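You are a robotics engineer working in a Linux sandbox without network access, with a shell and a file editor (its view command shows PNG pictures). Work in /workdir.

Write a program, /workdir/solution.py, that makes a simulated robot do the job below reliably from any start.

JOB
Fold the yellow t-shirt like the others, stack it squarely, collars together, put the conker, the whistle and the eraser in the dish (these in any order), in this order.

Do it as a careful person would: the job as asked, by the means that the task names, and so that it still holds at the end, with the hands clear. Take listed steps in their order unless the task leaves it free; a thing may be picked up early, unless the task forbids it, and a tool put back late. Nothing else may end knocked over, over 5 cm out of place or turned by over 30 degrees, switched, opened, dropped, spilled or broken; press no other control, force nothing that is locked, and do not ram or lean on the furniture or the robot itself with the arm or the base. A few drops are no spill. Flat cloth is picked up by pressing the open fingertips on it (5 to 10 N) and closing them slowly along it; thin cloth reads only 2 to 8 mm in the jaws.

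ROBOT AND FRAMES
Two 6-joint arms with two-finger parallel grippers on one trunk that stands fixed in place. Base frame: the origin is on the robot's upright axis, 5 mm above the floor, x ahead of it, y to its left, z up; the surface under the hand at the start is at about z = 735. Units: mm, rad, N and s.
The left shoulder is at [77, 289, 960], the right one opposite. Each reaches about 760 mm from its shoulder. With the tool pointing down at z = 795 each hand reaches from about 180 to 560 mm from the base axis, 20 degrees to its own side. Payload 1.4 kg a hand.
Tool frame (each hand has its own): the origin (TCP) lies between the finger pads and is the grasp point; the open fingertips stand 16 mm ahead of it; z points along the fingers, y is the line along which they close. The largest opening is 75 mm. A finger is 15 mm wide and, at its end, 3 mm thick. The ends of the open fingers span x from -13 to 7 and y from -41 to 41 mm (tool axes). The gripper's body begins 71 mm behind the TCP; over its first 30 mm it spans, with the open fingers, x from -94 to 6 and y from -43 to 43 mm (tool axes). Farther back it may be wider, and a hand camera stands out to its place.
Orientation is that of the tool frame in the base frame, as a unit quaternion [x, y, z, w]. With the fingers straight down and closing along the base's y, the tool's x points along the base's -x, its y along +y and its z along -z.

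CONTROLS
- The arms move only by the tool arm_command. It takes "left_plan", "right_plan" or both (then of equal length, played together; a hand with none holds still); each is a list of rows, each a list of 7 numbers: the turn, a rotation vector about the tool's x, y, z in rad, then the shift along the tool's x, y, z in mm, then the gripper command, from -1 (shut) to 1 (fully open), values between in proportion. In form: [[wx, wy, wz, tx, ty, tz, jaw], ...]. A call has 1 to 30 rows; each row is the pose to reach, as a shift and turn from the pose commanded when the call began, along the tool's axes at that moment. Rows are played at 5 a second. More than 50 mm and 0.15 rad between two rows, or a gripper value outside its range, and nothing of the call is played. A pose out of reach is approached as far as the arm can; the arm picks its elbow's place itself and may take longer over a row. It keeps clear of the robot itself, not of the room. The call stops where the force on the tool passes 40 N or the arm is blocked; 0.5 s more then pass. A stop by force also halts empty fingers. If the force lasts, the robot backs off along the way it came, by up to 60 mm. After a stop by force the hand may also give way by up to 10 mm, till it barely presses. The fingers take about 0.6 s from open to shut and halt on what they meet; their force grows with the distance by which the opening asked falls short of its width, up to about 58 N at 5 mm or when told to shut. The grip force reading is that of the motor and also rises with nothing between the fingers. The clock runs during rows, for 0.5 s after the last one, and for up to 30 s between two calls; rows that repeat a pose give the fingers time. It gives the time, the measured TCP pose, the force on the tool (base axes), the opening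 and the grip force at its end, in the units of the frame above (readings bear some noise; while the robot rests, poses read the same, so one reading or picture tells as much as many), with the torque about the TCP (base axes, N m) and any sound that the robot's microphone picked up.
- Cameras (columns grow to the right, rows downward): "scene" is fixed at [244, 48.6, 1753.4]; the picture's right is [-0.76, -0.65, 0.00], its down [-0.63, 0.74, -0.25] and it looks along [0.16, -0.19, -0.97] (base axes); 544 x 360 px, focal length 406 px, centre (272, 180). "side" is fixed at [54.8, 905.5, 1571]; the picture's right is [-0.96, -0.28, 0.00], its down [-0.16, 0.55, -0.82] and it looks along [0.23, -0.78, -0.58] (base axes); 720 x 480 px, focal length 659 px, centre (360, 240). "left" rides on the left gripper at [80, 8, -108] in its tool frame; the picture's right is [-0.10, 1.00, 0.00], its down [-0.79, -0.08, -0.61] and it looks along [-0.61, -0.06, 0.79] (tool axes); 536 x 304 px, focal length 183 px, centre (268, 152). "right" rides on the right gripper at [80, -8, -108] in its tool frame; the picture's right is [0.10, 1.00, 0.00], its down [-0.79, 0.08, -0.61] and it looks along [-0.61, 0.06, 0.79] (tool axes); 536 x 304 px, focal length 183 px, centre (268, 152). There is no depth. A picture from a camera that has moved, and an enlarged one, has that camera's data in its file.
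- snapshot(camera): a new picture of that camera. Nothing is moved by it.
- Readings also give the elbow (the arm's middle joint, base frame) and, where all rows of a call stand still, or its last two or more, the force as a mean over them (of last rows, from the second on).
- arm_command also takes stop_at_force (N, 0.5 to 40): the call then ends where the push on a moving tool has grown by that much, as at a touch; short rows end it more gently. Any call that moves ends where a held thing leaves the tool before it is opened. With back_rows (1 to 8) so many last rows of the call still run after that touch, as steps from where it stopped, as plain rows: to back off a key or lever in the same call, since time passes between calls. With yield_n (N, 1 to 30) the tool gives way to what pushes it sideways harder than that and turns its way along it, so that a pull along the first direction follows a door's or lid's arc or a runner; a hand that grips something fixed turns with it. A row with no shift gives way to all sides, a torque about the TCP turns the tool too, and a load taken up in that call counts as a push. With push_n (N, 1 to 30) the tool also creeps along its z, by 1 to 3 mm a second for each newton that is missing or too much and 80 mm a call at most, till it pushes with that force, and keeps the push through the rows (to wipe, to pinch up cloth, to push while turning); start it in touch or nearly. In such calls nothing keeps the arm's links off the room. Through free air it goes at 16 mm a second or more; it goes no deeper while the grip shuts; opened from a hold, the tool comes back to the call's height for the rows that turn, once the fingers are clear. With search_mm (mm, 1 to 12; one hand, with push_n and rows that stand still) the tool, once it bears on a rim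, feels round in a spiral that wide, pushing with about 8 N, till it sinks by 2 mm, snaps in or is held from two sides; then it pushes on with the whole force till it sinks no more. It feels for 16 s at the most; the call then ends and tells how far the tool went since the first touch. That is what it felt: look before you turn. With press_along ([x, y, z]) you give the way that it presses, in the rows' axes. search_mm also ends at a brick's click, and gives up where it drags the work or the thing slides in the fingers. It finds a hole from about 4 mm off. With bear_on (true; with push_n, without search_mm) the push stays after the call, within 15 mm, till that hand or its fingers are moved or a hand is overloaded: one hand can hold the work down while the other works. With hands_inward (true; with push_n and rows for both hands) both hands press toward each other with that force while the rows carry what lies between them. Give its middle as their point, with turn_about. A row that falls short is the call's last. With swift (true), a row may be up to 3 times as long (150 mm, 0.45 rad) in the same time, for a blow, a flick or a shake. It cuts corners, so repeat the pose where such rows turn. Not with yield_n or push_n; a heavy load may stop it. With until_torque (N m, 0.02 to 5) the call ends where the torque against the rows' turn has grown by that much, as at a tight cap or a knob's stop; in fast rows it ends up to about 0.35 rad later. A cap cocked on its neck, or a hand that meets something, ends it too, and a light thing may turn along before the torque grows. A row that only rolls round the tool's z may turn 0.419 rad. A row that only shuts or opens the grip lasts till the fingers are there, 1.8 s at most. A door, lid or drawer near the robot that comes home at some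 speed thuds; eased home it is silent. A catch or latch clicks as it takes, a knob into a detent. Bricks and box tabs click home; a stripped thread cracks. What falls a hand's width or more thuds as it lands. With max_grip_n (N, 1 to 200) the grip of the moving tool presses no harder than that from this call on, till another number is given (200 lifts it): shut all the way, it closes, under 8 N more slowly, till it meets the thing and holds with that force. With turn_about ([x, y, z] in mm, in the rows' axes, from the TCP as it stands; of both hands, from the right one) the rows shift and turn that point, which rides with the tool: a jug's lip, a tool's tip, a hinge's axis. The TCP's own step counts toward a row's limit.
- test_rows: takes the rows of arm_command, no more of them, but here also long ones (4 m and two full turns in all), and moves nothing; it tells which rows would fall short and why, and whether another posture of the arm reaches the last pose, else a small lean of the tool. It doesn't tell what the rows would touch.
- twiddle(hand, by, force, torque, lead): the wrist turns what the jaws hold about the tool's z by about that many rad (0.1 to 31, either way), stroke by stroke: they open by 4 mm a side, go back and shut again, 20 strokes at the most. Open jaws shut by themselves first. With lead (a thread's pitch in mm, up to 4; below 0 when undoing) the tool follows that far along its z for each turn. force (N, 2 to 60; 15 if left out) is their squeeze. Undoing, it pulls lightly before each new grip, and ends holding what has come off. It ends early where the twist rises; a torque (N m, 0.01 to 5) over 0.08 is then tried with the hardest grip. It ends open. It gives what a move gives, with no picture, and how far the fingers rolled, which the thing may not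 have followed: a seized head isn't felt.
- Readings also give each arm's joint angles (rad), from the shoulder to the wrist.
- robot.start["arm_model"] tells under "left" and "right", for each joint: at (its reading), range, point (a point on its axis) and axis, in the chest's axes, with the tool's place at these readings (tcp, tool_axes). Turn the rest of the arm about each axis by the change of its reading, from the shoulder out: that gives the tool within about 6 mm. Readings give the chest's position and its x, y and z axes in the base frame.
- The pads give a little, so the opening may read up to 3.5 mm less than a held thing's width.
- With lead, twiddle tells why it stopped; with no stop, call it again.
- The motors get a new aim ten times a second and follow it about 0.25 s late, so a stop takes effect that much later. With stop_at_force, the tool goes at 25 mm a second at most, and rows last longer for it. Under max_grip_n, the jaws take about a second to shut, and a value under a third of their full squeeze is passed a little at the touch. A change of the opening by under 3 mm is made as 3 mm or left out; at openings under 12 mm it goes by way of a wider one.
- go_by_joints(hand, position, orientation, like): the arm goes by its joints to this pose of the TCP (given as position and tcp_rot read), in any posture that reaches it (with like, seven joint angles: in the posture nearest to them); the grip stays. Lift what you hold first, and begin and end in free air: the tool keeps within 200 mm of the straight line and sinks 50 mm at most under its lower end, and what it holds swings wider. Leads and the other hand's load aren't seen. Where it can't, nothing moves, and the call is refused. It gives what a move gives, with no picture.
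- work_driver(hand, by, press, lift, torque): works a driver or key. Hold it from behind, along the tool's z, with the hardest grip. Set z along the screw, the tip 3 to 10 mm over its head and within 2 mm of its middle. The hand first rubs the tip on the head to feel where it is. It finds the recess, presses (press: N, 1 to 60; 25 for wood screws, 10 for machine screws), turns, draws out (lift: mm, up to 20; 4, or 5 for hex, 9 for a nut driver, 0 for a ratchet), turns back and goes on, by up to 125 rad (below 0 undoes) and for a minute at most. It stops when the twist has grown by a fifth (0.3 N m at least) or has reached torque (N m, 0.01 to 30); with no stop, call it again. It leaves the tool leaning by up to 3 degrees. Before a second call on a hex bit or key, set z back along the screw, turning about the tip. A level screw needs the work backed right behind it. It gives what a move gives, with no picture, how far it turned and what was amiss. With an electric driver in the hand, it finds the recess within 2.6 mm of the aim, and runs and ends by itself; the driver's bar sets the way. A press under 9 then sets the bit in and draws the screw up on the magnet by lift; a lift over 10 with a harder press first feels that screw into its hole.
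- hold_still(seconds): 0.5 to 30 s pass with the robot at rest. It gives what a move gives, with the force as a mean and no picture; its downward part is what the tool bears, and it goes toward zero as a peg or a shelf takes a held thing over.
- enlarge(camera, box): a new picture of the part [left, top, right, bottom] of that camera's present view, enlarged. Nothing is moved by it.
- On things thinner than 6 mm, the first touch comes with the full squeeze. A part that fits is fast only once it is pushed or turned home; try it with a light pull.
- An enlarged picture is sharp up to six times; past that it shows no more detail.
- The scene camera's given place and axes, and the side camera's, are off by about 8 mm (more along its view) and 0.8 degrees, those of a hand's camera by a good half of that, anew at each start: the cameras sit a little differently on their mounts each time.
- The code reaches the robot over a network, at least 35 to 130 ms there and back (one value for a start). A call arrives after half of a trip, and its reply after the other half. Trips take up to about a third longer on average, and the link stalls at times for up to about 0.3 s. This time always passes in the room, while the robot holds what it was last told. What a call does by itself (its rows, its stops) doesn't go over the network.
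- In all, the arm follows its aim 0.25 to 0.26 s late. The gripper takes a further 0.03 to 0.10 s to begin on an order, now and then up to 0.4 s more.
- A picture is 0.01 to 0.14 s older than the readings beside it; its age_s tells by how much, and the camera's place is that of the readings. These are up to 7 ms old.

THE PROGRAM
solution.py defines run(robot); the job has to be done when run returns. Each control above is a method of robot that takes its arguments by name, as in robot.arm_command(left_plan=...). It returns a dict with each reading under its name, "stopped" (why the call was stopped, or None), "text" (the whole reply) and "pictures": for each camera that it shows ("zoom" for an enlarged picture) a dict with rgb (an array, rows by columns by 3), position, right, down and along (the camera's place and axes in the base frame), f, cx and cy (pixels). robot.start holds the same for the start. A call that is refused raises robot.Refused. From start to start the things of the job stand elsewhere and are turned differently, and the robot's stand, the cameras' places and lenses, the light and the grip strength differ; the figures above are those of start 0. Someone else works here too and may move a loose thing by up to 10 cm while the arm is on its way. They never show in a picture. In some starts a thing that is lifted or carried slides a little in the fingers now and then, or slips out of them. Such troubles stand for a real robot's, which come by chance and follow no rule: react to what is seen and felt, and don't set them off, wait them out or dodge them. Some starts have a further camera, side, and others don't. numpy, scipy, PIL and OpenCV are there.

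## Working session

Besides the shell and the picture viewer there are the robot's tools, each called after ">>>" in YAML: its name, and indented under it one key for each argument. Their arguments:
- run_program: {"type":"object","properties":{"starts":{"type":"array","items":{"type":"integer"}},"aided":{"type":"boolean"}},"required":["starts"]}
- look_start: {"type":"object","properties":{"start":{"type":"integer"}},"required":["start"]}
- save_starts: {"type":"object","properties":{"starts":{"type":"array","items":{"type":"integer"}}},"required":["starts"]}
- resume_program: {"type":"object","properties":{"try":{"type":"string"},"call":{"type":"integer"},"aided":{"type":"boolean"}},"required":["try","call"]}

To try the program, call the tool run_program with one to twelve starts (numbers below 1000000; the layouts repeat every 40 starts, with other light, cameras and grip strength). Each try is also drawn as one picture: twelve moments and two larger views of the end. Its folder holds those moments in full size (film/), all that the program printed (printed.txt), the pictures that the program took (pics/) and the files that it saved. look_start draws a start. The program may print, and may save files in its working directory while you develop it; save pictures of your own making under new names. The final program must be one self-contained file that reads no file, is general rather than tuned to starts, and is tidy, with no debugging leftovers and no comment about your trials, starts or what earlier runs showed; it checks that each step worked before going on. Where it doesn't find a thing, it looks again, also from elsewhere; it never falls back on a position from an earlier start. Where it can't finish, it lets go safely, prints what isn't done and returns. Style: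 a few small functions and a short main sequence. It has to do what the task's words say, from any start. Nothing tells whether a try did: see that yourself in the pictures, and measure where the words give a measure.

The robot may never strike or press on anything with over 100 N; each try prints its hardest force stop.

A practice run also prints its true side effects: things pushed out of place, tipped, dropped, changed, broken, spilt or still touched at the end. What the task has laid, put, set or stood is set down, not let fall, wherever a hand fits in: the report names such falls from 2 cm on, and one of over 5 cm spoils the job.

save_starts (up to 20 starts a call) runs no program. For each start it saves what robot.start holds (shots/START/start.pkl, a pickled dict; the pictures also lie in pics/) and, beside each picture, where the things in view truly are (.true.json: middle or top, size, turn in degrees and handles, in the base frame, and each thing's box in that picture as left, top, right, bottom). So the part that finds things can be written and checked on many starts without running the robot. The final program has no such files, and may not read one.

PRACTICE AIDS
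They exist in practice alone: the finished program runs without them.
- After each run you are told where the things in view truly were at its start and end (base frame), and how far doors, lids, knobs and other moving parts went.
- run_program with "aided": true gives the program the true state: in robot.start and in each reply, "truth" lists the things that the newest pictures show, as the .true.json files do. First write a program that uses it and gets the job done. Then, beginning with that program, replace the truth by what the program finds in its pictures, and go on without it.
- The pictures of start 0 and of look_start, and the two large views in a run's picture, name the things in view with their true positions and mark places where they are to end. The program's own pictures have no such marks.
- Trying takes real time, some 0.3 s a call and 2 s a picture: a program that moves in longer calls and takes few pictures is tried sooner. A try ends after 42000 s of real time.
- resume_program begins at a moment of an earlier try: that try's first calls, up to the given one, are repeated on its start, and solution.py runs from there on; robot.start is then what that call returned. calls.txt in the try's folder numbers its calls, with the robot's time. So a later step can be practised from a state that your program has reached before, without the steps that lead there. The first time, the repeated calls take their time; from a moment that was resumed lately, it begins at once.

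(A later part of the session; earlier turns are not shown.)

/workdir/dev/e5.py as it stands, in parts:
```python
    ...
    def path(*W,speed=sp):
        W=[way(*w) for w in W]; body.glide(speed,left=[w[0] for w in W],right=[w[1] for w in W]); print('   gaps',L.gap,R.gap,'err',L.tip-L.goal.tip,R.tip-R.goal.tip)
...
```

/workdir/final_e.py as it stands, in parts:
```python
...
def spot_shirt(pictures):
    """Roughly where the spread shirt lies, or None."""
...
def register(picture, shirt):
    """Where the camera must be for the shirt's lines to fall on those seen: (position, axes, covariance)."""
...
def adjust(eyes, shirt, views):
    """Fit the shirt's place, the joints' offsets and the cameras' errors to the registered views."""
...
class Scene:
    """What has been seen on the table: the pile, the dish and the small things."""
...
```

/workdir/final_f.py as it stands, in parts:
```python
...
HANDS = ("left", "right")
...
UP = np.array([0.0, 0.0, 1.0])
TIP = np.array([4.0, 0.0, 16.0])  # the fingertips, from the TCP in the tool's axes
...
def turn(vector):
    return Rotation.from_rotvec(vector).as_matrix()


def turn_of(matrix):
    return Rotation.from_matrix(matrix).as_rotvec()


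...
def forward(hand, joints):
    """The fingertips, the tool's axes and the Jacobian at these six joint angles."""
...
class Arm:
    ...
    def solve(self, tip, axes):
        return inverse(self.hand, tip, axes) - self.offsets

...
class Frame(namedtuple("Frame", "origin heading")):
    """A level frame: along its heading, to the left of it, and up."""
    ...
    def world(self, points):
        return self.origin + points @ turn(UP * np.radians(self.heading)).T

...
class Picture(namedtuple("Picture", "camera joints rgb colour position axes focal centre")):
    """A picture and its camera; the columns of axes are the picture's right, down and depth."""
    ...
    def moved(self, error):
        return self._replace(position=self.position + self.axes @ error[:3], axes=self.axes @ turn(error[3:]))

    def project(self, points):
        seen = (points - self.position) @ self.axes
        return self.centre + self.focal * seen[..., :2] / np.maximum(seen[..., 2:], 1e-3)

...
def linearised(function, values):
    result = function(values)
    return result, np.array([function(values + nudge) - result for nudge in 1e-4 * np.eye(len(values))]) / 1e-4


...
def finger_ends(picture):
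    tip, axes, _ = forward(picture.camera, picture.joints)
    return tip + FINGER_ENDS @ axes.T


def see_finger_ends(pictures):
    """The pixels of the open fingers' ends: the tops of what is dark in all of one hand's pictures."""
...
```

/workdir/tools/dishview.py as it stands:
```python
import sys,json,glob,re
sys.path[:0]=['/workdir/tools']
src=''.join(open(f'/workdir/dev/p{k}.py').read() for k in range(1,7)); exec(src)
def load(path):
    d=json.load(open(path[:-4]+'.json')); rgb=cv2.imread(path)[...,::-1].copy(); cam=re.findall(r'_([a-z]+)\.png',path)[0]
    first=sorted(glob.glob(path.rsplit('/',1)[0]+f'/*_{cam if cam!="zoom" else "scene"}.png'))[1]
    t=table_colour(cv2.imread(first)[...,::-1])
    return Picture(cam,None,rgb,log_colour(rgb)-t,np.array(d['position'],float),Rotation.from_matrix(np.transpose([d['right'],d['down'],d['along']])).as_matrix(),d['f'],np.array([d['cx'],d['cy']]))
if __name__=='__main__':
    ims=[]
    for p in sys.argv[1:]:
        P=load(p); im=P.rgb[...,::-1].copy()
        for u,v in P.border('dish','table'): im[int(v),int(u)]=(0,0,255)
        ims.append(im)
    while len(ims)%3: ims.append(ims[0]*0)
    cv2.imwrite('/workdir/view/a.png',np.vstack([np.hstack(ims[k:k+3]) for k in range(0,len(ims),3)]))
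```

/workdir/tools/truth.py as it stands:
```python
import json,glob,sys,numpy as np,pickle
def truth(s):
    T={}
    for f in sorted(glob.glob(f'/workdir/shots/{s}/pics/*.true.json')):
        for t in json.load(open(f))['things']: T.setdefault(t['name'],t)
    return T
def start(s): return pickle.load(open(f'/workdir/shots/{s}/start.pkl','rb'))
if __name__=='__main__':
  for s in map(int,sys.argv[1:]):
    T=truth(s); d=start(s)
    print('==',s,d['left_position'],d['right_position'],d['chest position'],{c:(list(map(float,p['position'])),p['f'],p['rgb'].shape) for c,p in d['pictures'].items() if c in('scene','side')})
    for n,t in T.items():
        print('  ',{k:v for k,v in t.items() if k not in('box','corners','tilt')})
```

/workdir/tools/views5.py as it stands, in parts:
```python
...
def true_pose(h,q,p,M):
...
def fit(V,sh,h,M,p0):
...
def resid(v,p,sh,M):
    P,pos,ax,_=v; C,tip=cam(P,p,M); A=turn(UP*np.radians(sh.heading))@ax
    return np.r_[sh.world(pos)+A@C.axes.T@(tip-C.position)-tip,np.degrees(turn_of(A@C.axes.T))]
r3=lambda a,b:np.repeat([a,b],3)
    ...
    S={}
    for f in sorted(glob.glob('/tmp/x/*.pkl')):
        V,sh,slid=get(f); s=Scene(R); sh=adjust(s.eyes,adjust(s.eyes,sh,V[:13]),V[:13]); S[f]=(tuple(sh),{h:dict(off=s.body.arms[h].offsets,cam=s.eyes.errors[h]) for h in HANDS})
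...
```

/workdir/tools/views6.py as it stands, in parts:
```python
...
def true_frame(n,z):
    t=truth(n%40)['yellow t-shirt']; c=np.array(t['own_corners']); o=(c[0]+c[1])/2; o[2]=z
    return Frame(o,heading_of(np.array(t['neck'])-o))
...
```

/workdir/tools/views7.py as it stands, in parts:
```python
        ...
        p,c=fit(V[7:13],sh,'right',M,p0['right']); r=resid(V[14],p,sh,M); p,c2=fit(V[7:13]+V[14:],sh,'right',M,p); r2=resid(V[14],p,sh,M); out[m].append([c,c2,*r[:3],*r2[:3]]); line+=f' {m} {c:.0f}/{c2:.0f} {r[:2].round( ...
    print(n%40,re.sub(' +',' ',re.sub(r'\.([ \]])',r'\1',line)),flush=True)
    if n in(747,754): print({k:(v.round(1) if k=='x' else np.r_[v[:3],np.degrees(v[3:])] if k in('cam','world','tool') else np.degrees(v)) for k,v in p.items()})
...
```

```bash
cd /workdir && cat > tools/views9.py <<'E'
import sys; sys.path.insert(0,'/workdir/tools')
from views6 import *
W=r3(40,.08); T0=r3(40,.0005)
MODELS=dict(now=B,wide=dict(off=W,cam=C),shift=dict(off=W,cam=C,world=T0),grav=dict(off=W,cam=C,grav=np.full(6,.04)),gain=dict(off=W,cam=C,gain=np.full(6,.04)),tool=dict(off=W,cam=C,tool=r3(20,.05)),rot=dict(off=W,cam=C,rot=np.full(6,.05)),shiftgrav=dict(off=W,cam=C,world=T0,grav=np.full(6,.04)),world=dict(off=W,cam=C,world=r3(40,.03)),base=dict(off=W,cam=C,base=r3(40,.03)),shiftgain=dict(off=W,cam=C,world=T0,gain=np.full(6,.04)),shiftrot=dict(off=W,cam=C,world=T0,rot=np.full(6,.05)))
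def load(n):
    out,sh,fe,tr,p0=pickle.load(open(f'/workdir/runs/071_start{n}/views.pkl','rb'))
    D.see_finger_ends=lambda p:fe[p[0].camera]
    V=[(Picture(*v[0]),*v[1:4]) for v in out]; fitd=Frame(*sh)
    return V,true_frame(n,fitd.origin[2]-1),p0,out
def show(p): return {k:(np.r_[v[:3],np.degrees(v[3:])] if k in('cam','world','tool','base') else np.degrees(v)).round(1).tolist() for k,v in p.items()}
if __name__=='__main__':
  for n in map(int,sys.argv[1:]):
    V,sh,p0,out=load(n)
    d=np.array([np.r_[o[4]+o[5]@TIP-forward(v[0].camera,v[0].joints)[0],np.degrees(turn_of(o[5]@forward(v[0].camera,v[0].joints)[1].T))] for v,o in zip(V,out)])
    print(n,'tcp-FK mean',d.mean(0),'sd',d.std(0))
    for h in HANDS:
        U=[v for v in V if v[0].camera==h]
        for m,M in MODELS.items():
            p,c=fit(U,sh,h,M,p0[h]); p,c=fit(U,sh,h,M,p); r=np.array([resid(v,p,sh,M) for v in U])
            print(n,h,m,round(c),1.48*np.median(abs(r),axis=0),show(p) if m in('wide','shift','shiftgrav','world','rot','shiftrot') else '',flush=True)
E
for n in 747 754 741 37; do python3 tools/views9.py $n > /tmp/v$n.txt 2>&1 & done; wait; cat /tmp/v747.txt /tmp/v754.txt /tmp/v741.txt /tmp/v37.txt
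```

```text
747 tcp-FK mean [ 0.  -0.   0.1 -0.  -0.  -0. ] sd [0.3 0.3 0.3 0.1 0.1 0.1]
747 left now 131 [2.4 3.5 1.3 0.5 0.3 0.4] 
747 left wide 131 [2.4 3.5 1.3 0.5 0.3 0.4] {'off': [-0.5, 0.9, -1.4, 1.7, -0.9, -1.7], 'cam': [-1.1, 2.8, 4.5, -0.2, -0.1, 0.2]}
747 left shift 96 [1.3 1.8 1.4 0.5 0.4 0.4] {'off': [-0.3, 0.1, 1.0, 0.2, -0.9, -1.7], 'cam': [-1.0, 2.8, 2.6, -0.3, 0.1, 0.1], 'world': [7.1, 0.1, 5.0, 0.0, -0.0, 0.0]}
747 left grav 120 [2.7 3.4 1.  0.4 0.3 0.3] 
747 left gain 103 [2.3 1.7 1.4 0.4 0.5 0.3] 
747 left tool 127 [2.  3.2 1.2 0.5 0.3 0.4] 
747 left rot 126 [2.3 3.4 0.9 0.4 0.3 0.4] {'off': [-0.6, 1.2, -1.9, 2.4, -1.2, 0.1], 'cam': [-0.7, 2.8, 5.0, -0.2, -0.0, 0.1], 'rot': [-0.1, -0.2, -0.2, -0.2, 0.3, -2.1]}
747 left shiftgrav 75 [1.7 1.7 1.8 0.5 0.4 0.4] {'off': [-0.4, -0.7, 2.0, -0.2, -1.0, -1.8], 'cam': [-0.9, 2.4, 4.0, -0.3, 0.1, 0.1], 'world': [8.6, -1.3, 6.2, 0.0, -0.0, 0.0], 'grav': [0.0, -0.7, 0.5, -0.8, -0.9, -0.2]}
747 left world 58 [1.2 1.3 1.2 0.3 0.4 0.3] {'off': [-0.2, 0.7, 0.1, 1.5, -1.1, -1.6], 'cam': [-1.3, 3.4, 3.8, 0.0, 0.2, 0.2], 'world': [7.9, 0.9, 5.7, -0.1, -1.3, 0.1]}
747 left base 72 [1.3 2.2 1.3 0.4 0.4 0.3] 
747 left shiftgain 79 [1.6 1.5 1.7 0.4 0.5 0.3] 
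747 left shiftrot 80 [1.2 1.7 1.4 0.5 0.3 0.3] {'off': [-0.2, 0.7, 0.0, 1.9, -1.2, -1.2], 'cam': [-0.8, 2.9, 3.4, -0.2, 0.0, 0.1], 'world': [9.0, 0.6, 6.0, 0.0, -0.0, 0.0], 'rot': [-0.4, -0.5, -0.5, -0.5, 0.2, -0.7]}
747 right now 533 [5.1 5.4 3.2 0.2 0.4 0.3] 
747 right wide 521 [5.2 5.4 3.1 0.2 0.4 0.3] {'off': [-0.4, 4.4, -5.4, 8.0, 2.1, -4.2], 'cam': [-2.8, 5.6, 10.2, 0.2, 0.3, 1.2]}
747 right shift 254 [3.  2.6 1.3 0.3 0.3 0.3] {'off': [0.4, 0.7, -1.5, 8.1, 1.8, -3.0], 'cam': [-1.4, 6.0, 5.7, 0.1, 0.2, 0.3], 'world': [22.3, 4.9, -10.3, 0.0, -0.0, -0.0]}
747 right grav 460 [4.5 5.4 2.3 0.2 0.3 0.2] 
747 right gain 359 [3.9 3.6 1.4 0.3 0.4 0.3] 
747 right tool 482 [5.  5.1 2.7 0.3 0.3 0.2] 
747 right rot 440 [4.1 5.5 2.6 0.3 0.2 0.3] {'off': [0.3, 3.3, -3.4, 5.9, 4.0, -9.3], 'cam': [-0.3, 5.4, 10.0, 0.2, 0.2, 0.2], 'rot': [0.1, 0.5, 0.5, 0.5, -2.2, 6.4]}
747 right shiftgrav 236 [2.9 2.3 1.2 0.2 0.2 0.2] {'off': [0.4, -0.2, -0.4, 7.4, 1.9, -3.0], 'cam': [-1.4, 5.4, 6.0, -0.1, 0.3, 0.4], 'world': [23.7, 6.8, -12.0, 0.0, -0.0, -0.0], 'grav': [0.0, -0.6, 1.6, -2.1, -0.6, -0.2]}
747 right world 231 [2.7 2.4 1.4 0.2 0.2 0.2] {'off': [0.5, 0.9, -1.7, 8.9, 1.6, -2.8], 'cam': [-1.6, 6.8, 6.2, 0.3, 0.3, 0.4], 'world': [24.8, 5.3, -8.8, 0.5, -1.1, 0.0]}
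747 right base 236 [3.1 2.4 1.1 0.3 0.2 0.2] 
747 right shiftgain 214 [2.8 1.8 1.3 0.3 0.2 0.2] 
747 right shiftrot 244 [2.8 2.2 1.3 0.3 0.2 0.3] {'off': [0.5, 0.9, -1.6, 8.8, 1.7, -4.8], 'cam': [-0.7, 6.3, 6.3, 0.2, 0.3, 0.2], 'world': [24.1, 5.6, -8.2, 0.0, -0.0, 0.0], 'rot': [-0.0, -0.3, -0.3, -0.3, 0.1, 2.0]}
754 tcp-FK mean [ 0. -0.  0.  0. -0. -0.] sd [0.3 0.3 0.4 0.1 0.1 0.1]
754 left now 138 [1.9 2.8 1.4 0.5 0.3 0.3] 
754 left wide 138 [1.9 2.8 1.4 0.5 0.3 0.3] {'off': [-0.3, 0.8, -1.1, 1.2, -0.8, -1.7], 'cam': [1.9, -0.9, 0.6, 0.1, 0.2, 0.1]}
754 left shift 91 [1.4 1.1 1.5 0.5 0.4 0.3] {'off': [-0.2, 0.2, 0.6, 0.2, -0.8, -1.6], 'cam': [2.0, -1.1, -0.7, 0.1, 0.2, 0.1], 'world': [5.7, -0.4, 3.7, 0.0, -0.0, 0.0]}
754 left grav 128 [2.4 2.6 1.6 0.5 0.2 0.3] 
754 left gain 109 [2.3 1.6 1.5 0.7 0.4 0.4] 
754 left tool 137 [2.  3.1 1.4 0.5 0.3 0.3] 
754 left rot 127 [2.5 2.7 1.8 0.6 0.3 0.4] {'off': [-0.6, 0.4, -0.4, 0.4, -1.9, -2.2], 'cam': [2.5, -1.1, 0.5, 0.0, -0.0, -0.0], 'rot': [-0.0, 0.2, 0.2, 0.2, 1.2, 0.3]}
754 left shiftgrav 84 [1.6 1.5 1.7 0.5 0.4 0.3] {'off': [-0.2, -0.2, 0.6, 0.4, -0.9, -1.6], 'cam': [1.8, -1.4, -0.2, 0.0, 0.3, 0.1], 'world': [6.3, -0.8, 2.7, 0.0, -0.0, 0.0], 'grav': [0.0, -0.6, 0.2, -0.4, -0.4, -0.3]}
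754 left world 61 [1.9 1.1 1.2 0.2 0.2 0.4] {'off': [-0.1, 0.8, 0.1, 0.8, -0.9, -1.7], 'cam': [2.4, -0.5, -0.4, 0.2, 0.1, -0.0], 'world': [6.1, 0.1, 4.6, 0.0, -0.9, 0.4]}
754 left base 63 [1.6 1.3 1.4 0.3 0.2 0.4] 
754 left shiftgain 79 [1.2 1.4 1.5 0.5 0.4 0.3] 
754 left shiftrot 83 [1.8 1.4 1.4 0.5 0.3 0.4] {'off': [-0.2, 0.7, 0.2, 0.7, -1.5, -2.2], 'cam': [2.4, -1.0, -0.4, 0.0, 0.0, -0.0], 'world': [6.4, 0.3, 5.4, -0.0, -0.0, -0.0], 'rot': [-0.4, -0.2, -0.2, -0.2, 0.8, 0.3]}
754 right now 318 [3.  3.6 2.2 0.2 0.3 0.3] 
754 right wide 311 [3.  3.6 2.2 0.2 0.3 0.3] {'off': [-1.2, 2.4, -2.6, 4.4, 0.2, -3.3], 'cam': [-0.1, 3.9, 5.0, -0.2, 0.0, 0.3]}
754 right shift 179 [2.1 2.5 1.8 0.2 0.1 0.2] {'off': [-0.5, 0.5, 0.3, 3.7, -0.0, -2.5], 'cam': [1.5, 3.6, 2.1, -0.2, -0.2, -0.2], 'world': [14.6, 2.5, -1.7, -0.0, -0.0, -0.0]}
754 right grav 281 [2.6 3.8 1.9 0.3 0.2 0.3] 
754 right gain 231 [1.9 2.1 1.7 0.3 0.2 0.4] 
754 right tool 293 [2.6 3.8 2.7 0.2 0.2 0.3] 
754 right rot 278 [2.4 3.7 2.  0.2 0.2 0.3] {'off': [-0.9, 1.7, -1.2, 2.8, 0.8, -5.6], 'cam': [1.4, 3.3, 4.3, -0.2, -0.1, -0.1], 'rot': [0.2, 0.4, 0.4, 0.4, -0.7, 3.0]}
754 right shiftgrav 159 [1.7 2.  1.4 0.2 0.1 0.2] {'off': [-0.5, -0.7, 1.2, 3.3, 0.1, -2.5], 'cam': [1.4, 3.2, 2.4, -0.3, -0.1, -0.1], 'world': [15.8, 4.4, -5.3, -0.0, -0.0, -0.0], 'grav': [0.0, -0.7, 1.6, -2.1, -0.4, -0.4]}
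754 right world 146 [2.1 1.5 2.1 0.2 0.1 0.2] {'off': [-0.3, 0.8, 0.2, 4.3, -0.6, -2.2], 'cam': [1.0, 4.3, 2.4, 0.0, -0.0, -0.0], 'world': [18.6, 1.9, 0.9, 0.3, -1.4, -0.2]}
754 right base 138 [2.  2.  1.8 0.3 0.2 0.2] 
754 right shiftgain 146 [1.4 1.8 1.5 0.2 0.2 0.3] 
754 right shiftrot 173 [2.1 1.8 1.7 0.2 0.1 0.2] {'off': [-0.3, 0.7, 0.3, 4.1, -0.1, -2.9], 'cam': [1.4, 3.9, 2.3, -0.2, -0.1, -0.1], 'world': [17.0, 2.4, 1.1, -0.0, -0.0, -0.0], 'rot': [-0.3, -0.3, -0.3, -0.3, 0.2, 0.4]}
741 tcp-FK mean [-0. -0.  0. -0. -0.  0.] sd [0.3 0.3 0.3 0.1 0.1 0.1]
741 left now 129 [2.1 2.8 3.  0.7 0.4 0.3] 
741 left wide 128 [2.2 2.8 3.  0.7 0.4 0.3] {'off': [1.0, -0.9, 0.8, -1.3, 2.2, -0.7], 'cam': [-0.4, 2.9, -9.8, -0.1, 0.1, 0.1]}
741 left shift 98 [1.1 1.4 1.4 0.6 0.4 0.2] {'off': [0.8, 0.2, 1.3, -2.9, 2.3, -0.9], 'cam': [-0.1, 2.8, -7.7, 0.1, -0.0, -0.0], 'world': [-5.6, -2.6, 10.1, 0.0, -0.0, -0.0]}
741 left grav 105 [2.1 2.4 2.3 0.5 0.5 0.2] 
741 left gain 97 [1.6 1.6 2.3 0.5 0.6 0.3] 
741 left tool 117 [2.1 2.8 2.9 0.7 0.4 0.3] 
741 left rot 113 [2.4 2.2 2.4 0.6 0.3 0.2] {'off': [1.2, 0.1, -1.0, 0.9, 2.4, -1.1], 'cam': [-0.2, 3.1, -8.4, 0.0, -0.0, 0.0], 'rot': [-0.4, -0.5, -0.5, -0.5, -0.1, 0.2]}
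741 left shiftgrav 86 [1.4 1.6 1.9 0.6 0.4 0.2] {'off': [0.7, -0.5, 1.5, -2.8, 2.3, -0.9], 'cam': [-0.2, 2.3, -6.6, -0.0, 0.0, -0.0], 'world': [-4.5, -3.0, 9.0, -0.0, -0.0, 0.0], 'grav': [0.0, -0.6, 0.4, -0.6, -0.9, 0.3]}
741 left world 62 [1.6 1.2 1.1 0.4 0.2 0.2] {'off': [0.8, 0.8, 0.3, -1.8, 2.2, -0.9], 'cam': [-0.4, 3.6, -6.6, 0.3, 0.1, 0.0], 'world': [-5.4, -2.4, 10.7, -0.0, -1.2, -0.0]}
741 left base 67 [1.2 1.6 0.8 0.4 0.2 0.2] 
741 left shiftgain 86 [1.2 1.4 1.4 0.6 0.5 0.2] 
741 left shiftrot 92 [1.4 1.3 1.7 0.6 0.4 0.2] {'off': [0.7, 0.7, 0.3, -1.6, 2.1, -1.4], 'cam': [-0.1, 3.0, -7.2, 0.1, -0.0, 0.0], 'world': [-4.6, -2.6, 10.4, -0.0, -0.0, -0.0], 'rot': [-0.0, -0.3, -0.3, -0.3, 0.2, 0.5]}
741 right now 172 [2.  1.8 2.7 0.2 0.1 0.2] 
741 right wide 170 [2.1 1.8 2.7 0.2 0.1 0.2] {'off': [0.5, -1.3, 2.3, -3.4, -0.8, -1.2], 'cam': [3.9, -2.9, -1.7, 0.0, -0.9, -0.8]}
741 right shift 84 [1.4 1.2 1.5 0.2 0.1 0.2] {'off': [-0.5, -0.1, 0.5, -3.0, -0.7, -2.1], 'cam': [1.7, -2.4, 0.5, 0.1, -0.4, -0.3], 'world': [-14.2, 2.8, 1.1, -0.0, -0.0, -0.0]}
741 right grav 147 [1.9 1.8 1.2 0.2 0.2 0.2] 
741 right gain 150 [2.  1.7 1.6 0.2 0.1 0.2] 
741 right tool 146 [1.9 1.6 2.8 0.2 0.1 0.2] 
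741 right rot 112 [1.9 1.4 2.6 0.2 0.1 0.3] {'off': [0.4, -0.5, 0.6, -1.4, -1.2, -0.8], 'cam': [1.4, -2.0, -0.8, 0.1, -0.2, -0.2], 'rot': [-1.2, -0.5, -0.5, -0.5, 0.5, -1.4]}
741 right shiftgrav 76 [1.4 1.3 1.3 0.2 0.1 0.2] {'off': [-0.6, -1.1, 1.5, -3.2, -0.7, -2.1], 'cam': [1.7, -2.9, 1.0, -0.1, -0.5, -0.3], 'world': [-13.1, 4.4, -0.8, -0.0, -0.0, -0.0], 'grav': [0.0, -0.5, 1.2, -1.2, -1.2, 0.1]}
741 right world 74 [1.8 1.  1.6 0.1 0.1 0.2] {'off': [-0.3, 0.1, 0.3, -2.7, -1.0, -2.0], 'cam': [1.3, -2.1, 0.7, 0.2, -0.3, -0.2], 'world': [-11.0, 0.6, 2.5, 0.1, -0.7, -0.5]}
741 right base 75 [1.2 1.2 1.4 0.1 0.1 0.2] 
741 right shiftgain 73 [1.2 1.1 1.2 0.2 0.1 0.2] 
741 right shiftrot 78 [1.8 1.  1.5 0.2 0.1 0.2] {'off': [-0.2, 0.1, 0.3, -2.6, -0.7, -2.2], 'cam': [1.3, -2.3, 0.6, 0.1, -0.2, -0.2], 'world': [-11.1, 1.0, 2.9, -0.0, -0.0, -0.0], 'rot': [-0.6, -0.2, -0.2, -0.2, 0.1, -0.0]}
37 tcp-FK mean [ 0.  -0.1  0.  -0.  -0.  -0. ] sd [0.3 0.3 0.5 0.1 0.1 0.1]
37 left now 253 [3.8 5.5 2.2 0.6 0.3 0.3] 
37 left wide 250 [3.8 5.4 2.2 0.6 0.3 0.3] {'off': [1.0, 1.7, -1.6, 2.9, 2.1, -0.4], 'cam': [-0.4, 5.2, 11.3, 0.2, -0.2, 0.1]}
37 left shift 87 [1.4 1.4 1.7 0.5 0.3 0.4] {'off': [0.8, -0.0, 0.9, 2.4, 2.2, -0.6], 'cam': [0.1, 5.3, 6.2, -0.0, -0.3, -0.1], 'world': [14.0, -2.5, -1.3, 0.0, -0.0, -0.0]}
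37 left grav 225 [3.5 5.5 1.1 0.6 0.3 0.3] 
37 left gain 169 [2.7 3.5 1.6 0.5 0.5 0.5] 
37 left tool 245 [4.  5.3 2.1 0.6 0.3 0.3] 
37 left rot 236 [3.4 4.7 2.6 0.5 0.3 0.4] {'off': [0.4, 1.2, -0.7, 1.8, 0.5, 0.4], 'cam': [0.3, 5.0, 10.4, 0.1, -0.4, -0.1], 'rot': [0.3, 0.3, 0.3, 0.3, 1.7, -1.1]}
37 left shiftgrav 76 [1.4 1.4 1.7 0.5 0.3 0.4] {'off': [0.7, -0.6, 1.0, 2.7, 2.2, -0.7], 'cam': [0.1, 4.8, 7.3, -0.1, -0.2, -0.1], 'world': [15.0, -2.8, -2.4, -0.0, -0.0, 0.0], 'grav': [0.0, -0.5, 0.2, -0.3, -1.2, -0.3]}
37 left world 65 [1.5 1.3 1.2 0.3 0.2 0.4] {'off': [0.8, 0.4, 0.2, 3.3, 2.2, -0.5], 'cam': [-0.1, 5.9, 7.1, 0.3, -0.1, -0.0], 'world': [14.2, -2.5, -1.0, 0.1, -0.9, -0.2]}
37 left base 71 [1.3 1.4 1.2 0.3 0.3 0.4] 
37 left shiftgain 75 [1.6 1.2 1.6 0.6 0.3 0.3] 
37 left shiftrot 81 [1.3 1.3 1.4 0.5 0.3 0.4] {'off': [0.7, 0.5, 0.1, 3.6, 2.1, -1.1], 'cam': [0.0, 5.4, 6.6, 0.0, -0.2, -0.1], 'world': [15.2, -2.6, -0.3, 0.0, -0.0, -0.0], 'rot': [0.1, -0.3, -0.3, -0.3, 0.2, 0.5]}
37 right now 304 [2.7 2.5 2.3 0.2 0.3 0.4] 
37 right wide 286 [2.7 2.7 2.3 0.2 0.3 0.4] {'off': [-1.4, 3.9, -3.3, 6.4, 2.0, -3.5], 'cam': [1.4, 3.4, 1.9, -0.6, 0.8, 0.1]}
37 right shift 171 [2.1 1.5 1.5 0.2 0.2 0.3] {'off': [-0.2, 1.1, -0.3, 6.5, 1.9, -2.6], 'cam': [4.0, 3.5, -1.7, -0.6, 0.2, -0.4], 'world': [19.9, 2.5, -8.9, -0.0, -0.0, -0.0]}
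37 right grav 269 [2.5 2.5 1.8 0.2 0.2 0.4] 
37 right gain 224 [2.2 3.3 1.8 0.3 0.3 0.3] 
37 right tool 280 [2.6 2.3 2.3 0.2 0.3 0.3] 
37 right rot 256 [2.3 2.4 2.2 0.2 0.2 0.3] {'off': [-1.7, 3.5, -2.4, 5.2, 1.2, -2.1], 'cam': [2.9, 3.0, 1.1, -0.6, 0.2, -0.0], 'rot': [1.4, 0.3, 0.3, 0.3, 0.8, -0.9]}
37 right shiftgrav 159 [2.3 1.5 1.4 0.1 0.2 0.3] {'off': [-0.2, -0.6, 1.4, 5.8, 1.9, -2.6], 'cam': [4.1, 3.6, -2.0, -0.6, 0.2, -0.4], 'world': [22.0, 4.9, -13.2, -0.0, -0.0, -0.0], 'grav': [0.0, -0.9, 1.8, -1.7, -0.3, -2.0]}
37 right world 121 [2.2 1.2 1.8 0.1 0.1 0.2] {'off': [-0.3, 1.5, -0.7, 7.3, 0.4, -1.8], 'cam': [4.2, 4.3, -1.7, -0.4, -0.1, -0.3], 'world': [24.1, 2.0, -6.5, -0.1, -2.0, 0.1]}
37 right base 110 [2.3 1.3 1.1 0.1 0.1 0.2] 
37 right shiftgain 135 [1.7 1.3 1.4 0.2 0.1 0.3] 
37 right shiftrot 158 [2.1 1.3 1.7 0.2 0.2 0.3] {'off': [-0.2, 1.3, -0.6, 7.2, 0.6, -0.4], 'cam': [3.0, 3.5, -1.7, -0.7, 0.2, -0.0], 'world': [23.7, 1.4, -7.6, -0.0, -0.0, -0.0], 'rot': [-0.1, -0.2, -0.2, -0.2, 1.3, -2.6]}
```

```bash
cd /workdir && cat tools/recal.py | head -30; ls /tmp/x | wc -l; cat dev/e19.py | head -60; nproc
```

```text
"""redo a run's calibration offline; gives eyes.corrected pictures"""
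import sys,glob; sys.path.insert(0,'/workdir/tools'); _a=sys.argv; sys.argv=['x']
from dishview import *
sys.argv=_a
from truth import start
class R: start=start(0)
def joints_of(P):
    h=P.camera; S=R.start; c=S['pictures'][h]; R0=Rotation.from_quat(S[h+'_tcp_rot']).as_matrix()
    A=R0.T@Rotation.from_matrix(np.transpose([c['right'],c['down'],c['along']])).as_matrix(); p=R0.T@(np.array(c['position'])-S[h+'_position'])
    T=P.axes@A.T; return inverse(h,P.position-T@p+T@TIP,T)
def ld(f):
    P=load(f); return P._replace(joints=joints_of(P)) if P.camera in HANDS else P._replace(camera='scene')
def recal(r):
    fs=[f for f in sorted(glob.glob(r+'/pics/*.png')) if '000_' not in f]; s=Scene(R); W=ld(fs[0]); shirt=spot_shirt([W]); views=[(W,*register(W,shirt))]
    for k,f in enumerate(fs[1:13]):
        P=ld(f); views.append((P,*register(P,shirt)))
        if k%3==2: shirt=adjust(s.eyes,shirt,views)
    s.height=shirt.origin[2]; return s,lambda n:s.eyes.corrected(ld(glob.glob(r+'/pics/%03d_*.png'%n)[0]))
37

_hover=hover
def hover(scene,cloth,lines,grips):
    cloth,poses=_hover(scene,cloth,lines,grips); arm=scene.body.right
    if lines is SHIRT_LINES:
        def err_now():
            C=scene.eyes.look('right'); pos,ax,_=register(C,cloth)
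            return cloth.world(pos+ax@C.axes.T@(arm.tip-C.position))-arm.tip
        err=err_now(); print('TRIM',err.round()); back=arm.goal
        for *place,heading,tilt in GAUGE_VIEWS['right']+[(330,-300,150,80,20),(330,-200,150,80,25)]:
            scene.body.glide(240,right=arm.leaned(cloth.at(*place),tool_axes(heading,tilt),OPEN)); print('TRIM again',arm.tip.round(),err_now().round())
        scene.body.glide(240,right=back)
        err[2]=0; MOUNT['right']+=err; arm.command=(arm.command[0]+err,arm.command[1])
        poses['right']=cloth_pose(scene,arm,cloth,grips['right'])
    return cloth,poses
2
```

```bash
cd /workdir && md5sum solution.py final_e.py && cat > tools/views10.py <<'E'
"""cache gauge views of the 071 runs, and show the tip error at the start pose for the wide fits"""
import sys; sys.path.insert(0,'/workdir/tools')
import dishview as D0
real=D0.see_finger_ends
from views9 import *
G={}
for n in (747,754,741,37):
    D.see_finger_ends=real
    r=f'runs/071_start{n}'
    fs=[f for f in sorted(glob.glob(r+'/pics/*.png')) if '000_' not in f]; s=Scene(R); Wd=ld(fs[0]); shirt=spot_shirt([Wd]); views=[(Wd,*register(Wd,shirt))]
    for k,f in enumerate(fs[1:13]):
        P=ld(f); views.append((P,*register(P,shirt)))
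        if k%3==2: shirt=adjust(s.eyes,shirt,views)
    G[n]=([(tuple(v[0]._replace(rgb=None,colour=None)),*v[1:]) for v in views],tuple(shirt))
    V,sh,p0,out=load(n)
    for h in HANDS:
        U=[v for v in V if v[0].camera==h]; M=MODELS['shift']; p,c=fit(U,sh,h,M,p0[h]); p,c=fit(U,sh,h,M,p)
        f0=glob.glob(r+f'/pics/000_{h}.png'); q=ld(f0[0]).joints if f0 else Q0C[h]
        for name,q in (('start',q),('usual',Q0C[h])):
            t0,a0,_=forward(h,q); t1,a1=true_pose(h,q,p,M); print(n,h,name,t0.round(),'tcp err',(t1-a1@TIP)-(t0-a0@TIP),'turn',np.degrees(turn_of(a1@a0.T)))
pickle.dump(G,open('/tmp/g071.pkl','wb'))
E
ls runs/071_start747/pics | head -8; ls runs/071_start747/pics | wc -l; python3 tools/views10.py
```

```text
8dc673956d444bfb04566aa6165af4a4  solution.py
8dc673956d444bfb04566aa6165af4a4  final_e.py
000_left.json
000_left.png
000_right.json
000_right.png
000_scene.json
000_scene.png
000_side.json
000_side.png
156
747 left start [312. 104. 943.] tcp err [2.  3.5 1.2] turn [-0.1  1.6 -1.4]
747 left usual [380. 300. 860.] tcp err [0.  0.4 1.3] turn [-1.   1.3 -1.4]
747 right start [ 340. -194.  940.] tcp err [-2.5 -8.5 -1.1] turn [-3.8  6.4  3.5]
747 right usual [ 380. -300.  860.] tcp err [-3.7 -0.4 -0.7] turn [-1.6  7.3  3.5]
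754 left start [303. 128. 984.] tcp err [2.5 1.  1. ] turn [-0.2  1.2 -1.4]
754 left usual [380. 300. 860.] tcp err [ 1.3 -0.6  0.8] turn [-0.8  1.  -1.4]
754 right start [ 257.  -81. 1006.] tcp err [  4.5 -11.4  -2.5] turn [-2.8  3.3  2. ]
754 right usual [ 380. -300.  860.] tcp err [-2.8 -1.9 -1.5] turn [0.1 4.4 2. ]
741 left start [278. 184. 991.] tcp err [ 2.6 -2.   2.3] turn [ 1.5 -2.3 -1.6]
741 left usual [380. 300. 860.] tcp err [-0.7  0.3  2.8] turn [ 2.3 -1.5 -1.6]
741 right start [263. -64. 976.] tcp err [-5.4  7.9 -1.2] turn [ 2.2 -1.5  1.5]
741 right usual [ 380. -300.  860.] tcp err [-4.1 -0.1 -2. ] turn [ 0.6 -2.6  1.5]
37 left start [301. 256. 970.] tcp err [ 1.1  3.4 -2.3] turn [ 2.7  2.9 -1.4]
37 left usual [380. 300. 860.] tcp err [-0.8  0.3 -1.7] turn [ 2.2  3.2 -1.5]
37 right start [269.   1. 941.] tcp err [  8.1 -23.2 -10.1] turn [-6.6  3.4  2.5]
37 right usual [ 380. -300.  860.] tcp err [-6.6 -5.8 -6.4] turn [-1.7  7.3  2.6]
```

```bash
cd /workdir && cat > tools/views11.py <<'E'
"""joint calibration with a per-arm shift, judged on held-out views"""
import sys; sys.path.insert(0,'/workdir/tools')
from views9 import *
def tcp_of(h,q): t,a,_=forward(h,q); return t-a@TIP
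def placed(h,q,x,O):
    k=HANDS.index(h); off=x[22+6*k:28+6*k]; t,a,_=forward(h,q+off)
    if O['tie']: t=t+tcp_of(h,Q0C[h])-tcp_of(h,Q0C[h]+off)
    t=t+x[34+3*k:37+3*k]
    if O.get('tilt'): a=turn([0,np.radians(O['tilt']),0])@a
    return t,a
def camera(P,x,O):
    if P.camera not in HANDS: return P.moved(x[4:10]),None
    rt,ra,_=forward(P.camera,P.joints); t,a=placed(P.camera,P.joints,x,O); T=a@ra.T; k=HANDS.index(P.camera)
    return P._replace(position=t+T@(P.position-rt),axes=T@P.axes).moved(x[10+6*k:16+6*k]),t
def adjust2(V,sh,O):
    play=np.diag(np.repeat([1.5,O.get('play',0.004)],3)**2)
    Wh=[np.linalg.inv(np.linalg.cholesky(v[3]+play*(v[0].camera in HANDS))) for v in V]
    fing=[(P,D.see_finger_ends([P])) for P in (V[6][0],V[12][0])]
    def mis(x):
        pl=Frame(x[:3],np.degrees(x[3])); parts=[[(x[2]-740)/12]]
        parts+=[x[4+6*k:10+6*k]/r3(8,.014)*(1+(k>0)) for k in range(3)]
        for k,h in enumerate(HANDS):
            off=x[22+6*k:28+6*k]
            parts.append(off/np.radians(O['off']) if O['tie'] else US[h]@off/r3(5,.05)); parts.append(x[34+3*k:37+3*k]/O['shift'])
        parts+=[(P.moved(x[10+6*k:16+6*k]).project(finger_ends(P))-fe).ravel() for k,(P,fe) in enumerate(fing)]
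        for (P,pos,ax,_),w in zip(V,Wh):
            C,_=camera(P,x,O); parts.append(w@np.r_[(pl.world(pos)-C.position)@C.axes,turn_of(C.axes.T@turn(UP*x[3])@ax)])
        return np.concatenate(parts)
    x=np.r_[sh.origin,np.radians(sh.heading),np.zeros(36)]
    for tol in (30,5,3,3):
        m,J=linearised(mis,x); w=J/(1+(m/tol)**2); x=x-np.linalg.solve(w@J.T,w@m)
    m=mis(x); return x,np.sum(9*np.log(1+(m/3)**2))
def err(v,x,O):
    P,pos,ax,_=v; sh=Frame(x[:3],np.degrees(x[3])); C,tip=camera(P,x,O); A=turn(UP*x[3])@ax
    return np.r_[sh.world(pos)+A@C.axes.T@(tip-C.position)-tip,np.degrees(turn_of(A@C.axes.T))]
OPT=dict(now=dict(tie=0,shift=.01),
  tie0=dict(tie=1,shift=.01,off=[.7,.7,.9,4,2,2.5]),
  tie3=dict(tie=1,shift=3,off=[.7,.7,.9,4,2,2.5]),
  tie3t=dict(tie=1,shift=3,off=[.5,.5,.5,4,2,2.5]),
  tie3p=dict(tie=1,shift=3,off=[.7,.7,.9,4,2,2.5],play=.008),
  tilt=dict(tie=1,shift=3,off=[.7,.7,.9,4,2,2.5],tilt=-1.1))
if __name__=='__main__':
  if sys.argv[1]=='wide':
    G=pickle.load(open('/tmp/g071.pkl','rb'))
    for n,(g,sh) in G.items():
        U,tr,_,_=load(n); V=[(Picture(*v[0]),*v[1:]) for v in g]
        for m,O in OPT.items():
            x,c=adjust2(V,Frame(*sh),O); line=f'{n} {m:6s} {c:4.0f} shirt {(x[:3]-tr.origin)[:2].round()} z {x[2]:.1f} {np.degrees(x[3])-tr.heading:.1f}'
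            for h in HANDS:
                r=np.array([err(v,x,O) for v in U if v[0].camera==h]); line+=f' {h} med {np.median(r[:,:3],axis=0)} |xy| {np.percentile(np.hypot(r[:,0],r[:,1]),[50,85])} |z| {np.percentile(abs(r[:,2]),[50,85])}'
            print(re.sub(' +',' ',line),flush=True)
  else:
    out={m:[] for m in OPT}
    for f in sorted(glob.glob('/tmp/x/*.pkl')):
        n=int(f[-7:-4])
        if n==759: continue
        V,sh,_=get(f); tr=true_frame(n,0); line=''
        for m,O in OPT.items():
            x,c=adjust2(V[:13],sh,O); l,r=err(V[13],x,O),err(V[14],x,O); out[m].append([c,*l[:3],*r[:3],*(x[:2]-tr.origin[:2]),np.degrees(x[3])-tr.heading,x[2]-sh.origin[2]]); line+=f' {m} {r[:3].round()}'
        print(n%40,re.sub(' +',' ',re.sub(r'\.([ \]])',r'\1',line)),flush=True)
    for m in out: a=np.array(out[m]); print(m,'mean',a.mean(0),'sd',a.std(0))
E
export OMP_NUM_THREADS=1 OPENBLAS_NUM_THREADS=1; timeout 560 python3 tools/views11.py wide > /tmp/a.txt 2>&1 & timeout 560 python3 tools/views11.py hover > /tmp/b.txt 2>&1; wait; cat /tmp/a.txt /tmp/b.txt
```

```text
747 now 99 shirt [-7. -1.] z 747.6 -1.1 left med [-0.4 0.6 1.1] |xy| [2.7 3.5] |z| [1.7 3.3] right med [-1.2 2.2 0.2] |xy| [3.2 8.7] |z| [1.2 3.4]
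747 tie0 70 shirt [2. 1.] z 746.2 0.1 left med [-0.3 0.6 1. ] |xy| [2.6 3.5] |z| [1.6 3.3] right med [-0.7 1.5 -0. ] |xy| [2.9 7.9] |z| [1.1 2. ]
747 tie3 69 shirt [2. 1.] z 746.1 -0.1 left med [-0.5 0.4 0.8] |xy| [2.6 3.3] |z| [1.3 3. ] right med [-0.6 1.7 -0.1] |xy| [3. 7.9] |z| [1. 1.9]
747 tie3t 70 shirt [3. 1.] z 746.1 -0.2 left med [-0.5 0.4 0.7] |xy| [2.5 3.2] |z| [1.3 2.9] right med [-0.6 1.9 0. ] |xy| [3. 8.] |z| [1. 1.6]
747 tie3p 47 shirt [3. 1.] z 745.8 -0.1 left med [-0.5 0.1 0.8] |xy| [2.6 3.4] |z| [1.3 3. ] right med [-0.4 1.4 -0. ] |xy| [2.9 7.6] |z| [0.9 1.8]
747 tilt 54 shirt [2. 0.] z 744.4 -0.1 left med [-1.2 -1.1 1. ] |xy| [2.4 3.2] |z| [1.6 3.2] right med [-0.4 1. 0.3] |xy| [2.2 7.7] |z| [1.1 2.2]
754 now 85 shirt [-8. 2.] z 747.0 -0.3 left med [-1. -1.1 -0.2] |xy| [2.1 6.1] |z| [1.4 2.5] right med [-1.6 3.4 -0.5] |xy| [3.8 6.5] |z| [0.9 2.6]
754 tie0 79 shirt [-1. -0.] z 745.8 0.4 left med [-0.8 -0. 0.2] |xy| [2.1 5.6] |z| [1.2 2.1] right med [-1.1 1. -1.9] |xy| [2.6 4.5] |z| [2.1 5.2]
754 tie3 74 shirt [-1. 1.] z 745.9 0.2 left med [-0.9 -0.8 -0.3] |xy| [2.5 5.7] |z| [1.2 2.2] right med [-1.1 2.2 -1.1] |xy| [3.1 4.6] |z| [1.5 4. ]
754 tie3t 76 shirt [-1. 1.] z 745.9 0.2 left med [-1. -0.8 -0.3] |xy| [2.6 5.6] |z| [1.1 2.2] right med [-1.1 2.3 -1. ] |xy| [3.3 4.5] |z| [1.6 3.7]
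754 tie3p 43 shirt [-1. 1.] z 745.6 0.2 left med [-1.1 -0.9 -0.4] |xy| [2.3 5.9] |z| [1.1 2.2] right med [-0.5 1.6 -0.9] |xy| [2.7 3.8] |z| [1.6 3.8]
754 tilt 53 shirt [-2. 0.] z 744.5 0.2 left med [-2.3 -0.9 0.1] |xy| [2.8 6.9] |z| [1.1 2. ] right med [-0.8 1. -0.9] |xy| [2.4 4. ] |z| [1.6 3.4]
741 now 75 shirt [4. 1.] z 740.4 0.5 left med [ 0. -0.7 1.9] |xy| [2.6 3.9] |z| [2.2 4.5] right med [0.4 2.3 2.3] |xy| [3. 4.] |z| [2.3 4. ]
741 tie0 69 shirt [-1. 1.] z 739.9 0.5 left med [-0.7 1.5 1.6] |xy| [2.3 4.6] |z| [2.1 3.8] right med [-1.1 -0.5 0. ] |xy| [2.3 3.1] |z| [1. 2.2]
741 tie3 65 shirt [-1. 0.] z 739.4 0.5 left med [-1. 0.9 0.9] |xy| [2.2 4.9] |z| [1.8 2.5] right med [-0.8 -0.2 1. ] |xy| [2.1 2.8] |z| [1.3 2.7]
741 tie3t 66 shirt [-1. 0.] z 739.3 0.6 left med [-1.1 0.9 0.9] |xy| [2.3 5. ] |z| [1.7 2.4] right med [-0.8 0. 0.9] |xy| [1.9 2.7] |z| [1.3 2.7]
741 tie3p 40 shirt [-1. 0.] z 739.0 0.4 left med [-0.8 0.5 0.8] |xy| [2.4 4.9] |z| [1.6 2.5] right med [-0.7 -0.4 1. ] |xy| [2. 2.8] |z| [1.2 2.7]
741 tilt 52 shirt [-1. -2.] z 737.8 0.5 left med [-1.8 -0.1 1.5] |xy| [2.4 5.8] |z| [1.6 3.4] right med [-0.8 -0.6 1. ] |xy| [1.9 3. ] |z| [1.4 3. ]
37 now 94 shirt [-9. 7.] z 742.9 0.5 left med [-2. 0.2 -3. ] |xy| [3.8 7.2] |z| [3. 4.5] right med [ 0.4 -3.4 -2.8] |xy| [5.1 9.1] |z| [2.8 5.8]
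37 tie0 112 shirt [-3. 2.] z 747.8 1.7 left med [0.1 2.7 2.1] |xy| [3.5 5.5] |z| [2.3 5.1] right med [5.2 2.3 1.7] |xy| [6.2 7.3] |z| [1.9 3.7]
37 tie3 89 shirt [1. 3.] z 746.5 1.1 left med [-0.4 1. 1.2] |xy| [2.1 3.6] |z| [1.3 2.9] right med [5.7 3.2 3. ] |xy| [7. 8.5] |z| [3. 4.7]
37 tie3t 90 shirt [2. 3.] z 746.5 1.0 left med [-0.4 0.8 1.1] |xy| [2. 3.8] |z| [1.3 2.8] right med [5.8 3.4 3.1] |xy| [7.2 8.7] |z| [3.1 4.9]
37 tie3p 63 shirt [2. 3.] z 746.2 1.1 left med [-0.5 0.7 0.9] |xy| [2.1 3.8] |z| [1.3 2.8] right med [5.9 3. 3.1] |xy| [7.1 8.6] |z| [3.1 4.9]
37 tilt 72 shirt [1. 1.] z 744.7 1.1 left med [-0.8 -0.2 1. ] |xy| [2.1 4.3] |z| [1.2 3.3] right med [6. 3.1 3. ] |xy| [7.3 8.8] |z| [3. 5.4]
20  now [-0 -3 -1] tie0 [ 0 -2 -1] tie3 [ 0 -1 -1] tie3t [ 0 -1 -1] tie3p [ 1 -2 -1] tilt [ 1 -2 -0]
21  now [-0 -0 2] tie0 [-0 -0 1] tie3 [-0 -0 2] tie3t [-0 -0 2] tie3p [ 0 -0 2] tilt [ 0 -1 2]
22  now [ 1 -1 -3] tie0 [ 1 -1 -3] tie3 [ 1 -1 -3] tie3t [ 1 -1 -3] tie3p [ 1 -1 -3] tilt [ 1 -2 -2]
23  now [ 1 -0 1] tie0 [ 1 -1 0] tie3 [ 1 -1 0] tie3t [ 1 -1 0] tie3p [ 1 -1 0] tilt [ 1 -2 1]
4  now [-1 -1 -0] tie0 [-1 -1 -1] tie3 [-1 -1 -1] tie3t [-1 -1 -1] tie3p [-1 -1 -0] tilt [-1 -2 -0]
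5  now [ 3 -5 -1] tie0 [ 3 -5 -1] tie3 [ 3 -4 -0] tie3t [ 3 -4 -0] tie3p [ 3 -5 -0] tilt [ 4 -5 0]
7  now [ 2 -1 -0] tie0 [ 0 -1 -1] tie3 [ 0 -1 -1] tie3t [ 1 -1 -1] tie3p [ 1 -2 -1] tilt [ 1 -2 -0]
8  now [-3 -4 -0] tie0 [-2 -3 0] tie3 [-2 -2 1] tie3t [-2 -2 1] tie3p [-1 -3 1] tilt [-1 -3 1]
9  now [2 1 1] tie0 [ 1 -2 -1] tie3 [ 1 -1 -1] tie3t [ 1 -1 -1] tie3p [ 2 -2 -1] tilt [ 2 -2 -0]
10  now [-1 0 -0] tie0 [-2 -1 -1] tie3 [-2 -1 -1] tie3t [-2 -1 -1] tie3p [-2 -1 -1] tilt [-2 -2 -0]
11  now [-4 -4 -5] tie0 [-6 -8 -8] tie3 [-6 -8 -7] tie3t [-6 -7 -7] tie3p [-5 -8 -7] tilt [-5 -8 -7]
12  now [-1 -2 -3] tie0 [-0 -1 -4] tie3 [-0 0 -3] tie3t [-0 0 -3] tie3p [ 0 -0 -3] tilt [ 1 -1 -3]
13  now [-3 1 1] tie0 [-6 -3 -2] tie3 [-5 -2 -1] tie3t [-5 -2 -1] tie3p [-5 -2 -1] tilt [-5 -3 -1]
14  now [ 1 0 -2] tie0 [ 1 0 -5] tie3 [ 1 1 -4] tie3t [ 1 1 -3] tie3p [ 1 0 -4] tilt [ 2 0 -3]
15  now [-0 -1 2] tie0 [ 0 -2 2] tie3 [-0 -1 2] tie3t [-0 -2 2] tie3p [ 0 -2 2] tilt [ 0 -2 2]
16  now [-4 -2 -2] tie0 [-3 -1 -1] tie3 [-3 -1 -1] tie3t [-2 -1 -1] tie3p [-2 -1 -1] tilt [-2 -1 -0]
17  now [ 1 -1 -2] tie0 [ 1 -1 -2] tie3 [ 1 -1 -2] tie3t [ 1 -1 -2] tie3p [ 2 -1 -2] tilt [ 2 -2 -1]
18  now [-5 4 -1] tie0 [-7 1 -3] tie3 [-7 2 -3] tie3t [-7 2 -3] tie3p [-7 1 -3] tilt [-6 1 -2]
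19  now [ 3 1 -1] tie0 [ 3 1 -2] tie3 [ 3 1 -1] tie3t [ 3 1 -1] tie3p [ 3 1 -1] tilt [ 4 1 -1]
20  now [-0 -3 -1] tie0 [ 0 -2 -1] tie3 [ 0 -1 -1] tie3t [ 0 -1 -1] tie3p [ 1 -2 -1] tilt [ 2 -2 -0]
21  now [-0 -2 2] tie0 [ 0 -2 2] tie3 [ 0 -2 2] tie3t [ 0 -2 2] tie3p [ 0 -2 2] tilt [ 0 -3 2]
22  now [ 2 -2 -2] tie0 [ 2 -2 -2] tie3 [ 2 -2 -2] tie3t [ 2 -2 -2] tie3p [ 3 -2 -2] tilt [ 3 -2 -1]
23  now [0 0 1] tie0 [ 0 -0 1] tie3 [ 0 -0 1] tie3t [ 0 -0 1] tie3p [ 1 -1 1] tilt [ 1 -1 2]
24  now [ 2 -0 0] tie0 [ 3 -1 -0] tie3 [ 3 -0 0] tie3t [ 3 -1 0] tie3p [ 3 -1 0] tilt [ 3 -1 -0]
25  now [ 2 0 -2] tie0 [ 1 -1 -3] tie3 [ 2 0 -2] tie3t [ 2 0 -2] tie3p [ 2 -0 -2] tilt [ 3 -1 -2]
26  now [-4 -3 3] tie0 [-4 -3 3] tie3 [-4 -3 3] tie3t [-4 -3 3] tie3p [-4 -3 3] tilt [-4 -4 3]
27  now [-10 3 1] tie0 [-13 -0 -4] tie3 [-13 -0 -4] tie3t [-13 0 -4] tie3p [-13 -0 -4] tilt [-13 -1 -3]
28  now [ 0 -4 0] tie0 [-1 -5 -1] tie3 [-1 -5 -0] tie3t [-0 -5 -0] tie3p [-0 -5 -0] tilt [-0 -5 1]
30  now [ 1 -4 -1] tie0 [ 2 -4 -1] tie3 [ 2 -4 -1] tie3t [ 2 -4 -1] tie3p [ 2 -4 -0] tilt [ 2 -4 0]
31  now [1 1 0] tie0 [ 0 -1 -1] tie3 [ 0 -1 -0] tie3t [ 0 -1 -0] tie3p [ 1 -2 -0] tilt [ 1 -2 0]
32  now [ 0 -1 2] tie0 [ 0 -1 2] tie3 [ 1 -1 2] tie3t [ 1 -1 2] tie3p [ 1 -1 2] tilt [ 1 -1 2]
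33  now [ 2 -1 -2] tie0 [ 1 -1 -3] tie3 [ 1 -1 -3] tie3t [ 2 -1 -2] tie3p [ 2 -2 -2] tilt [ 2 -1 -2]
34  now [-9 6 -2] tie0 [-11 2 -7] tie3 [-10 4 -6] tie3t [-10 4 -5] tie3p [-9 3 -5] tilt [-9 3 -5]
35  now [ 2 -3 2] tie0 [ 2 -3 2] tie3 [ 2 -3 2] tie3t [ 2 -3 2] tie3p [ 3 -3 2] tilt [ 3 -3 2]
36  now [ 0 -0 2] tie0 [0 0 1] tie3 [0 0 2] tie3t [0 0 2] tie3p [ 0 -0 2] tilt [ 1 -0 2]
38  now [-0 0 0] tie0 [-1 -0 -0] tie3 [-1 -0 -0] tie3t [-1 -0 -0] tie3p [-0 -1 -0] tilt [-0 -1 0]
now mean [76.9 -0.6  0.5 -3.1 -0.5 -0.8 -0.3 -2.6  1.4  0.1  0. ] sd [11.6  4.   4.   5.5  3.1  2.2  1.7  3.9  2.2  0.6  0. ]
tie0 mean [73.2  0.3  1.9 -2.7 -1.  -1.5 -1.3 -0.4  0.5  0.3  0.3] sd [9.6 4.1 4.  5.4 3.6 1.9 2.4 1.  0.9 0.2 1.1]
tie3 mean [70.5  0.1  0.9 -3.  -0.8 -1.1 -0.9 -0.   0.7  0.2 -0.1] sd [9.5 4.1 4.1 5.5 3.6 1.9 2.2 1.  0.7 0.2 0.9]
tie3t mean [71.4  0.   0.8 -3.  -0.8 -1.1 -0.8 -0.1  0.8  0.2 -0.2] sd [9.9 4.1 4.1 5.5 3.5 1.9 2.1 1.1 0.6 0.2 0.9]
tie3p mean [45.1  0.4  0.6 -3.  -0.3 -1.6 -0.8  0.3  0.7  0.1 -0.4] sd [7.1 4.1 4.1 5.5 3.5 1.9 2.2 1.  0.7 0.2 0.9]
tilt mean [57.1 -0.4  1.2 -3.1 -0.3 -1.8 -0.3 -0.4 -0.6  0.1 -1.7] sd [10.3  4.   4.   5.5  3.5  1.9  2.1  0.9  0.6  0.2  0.9]
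```

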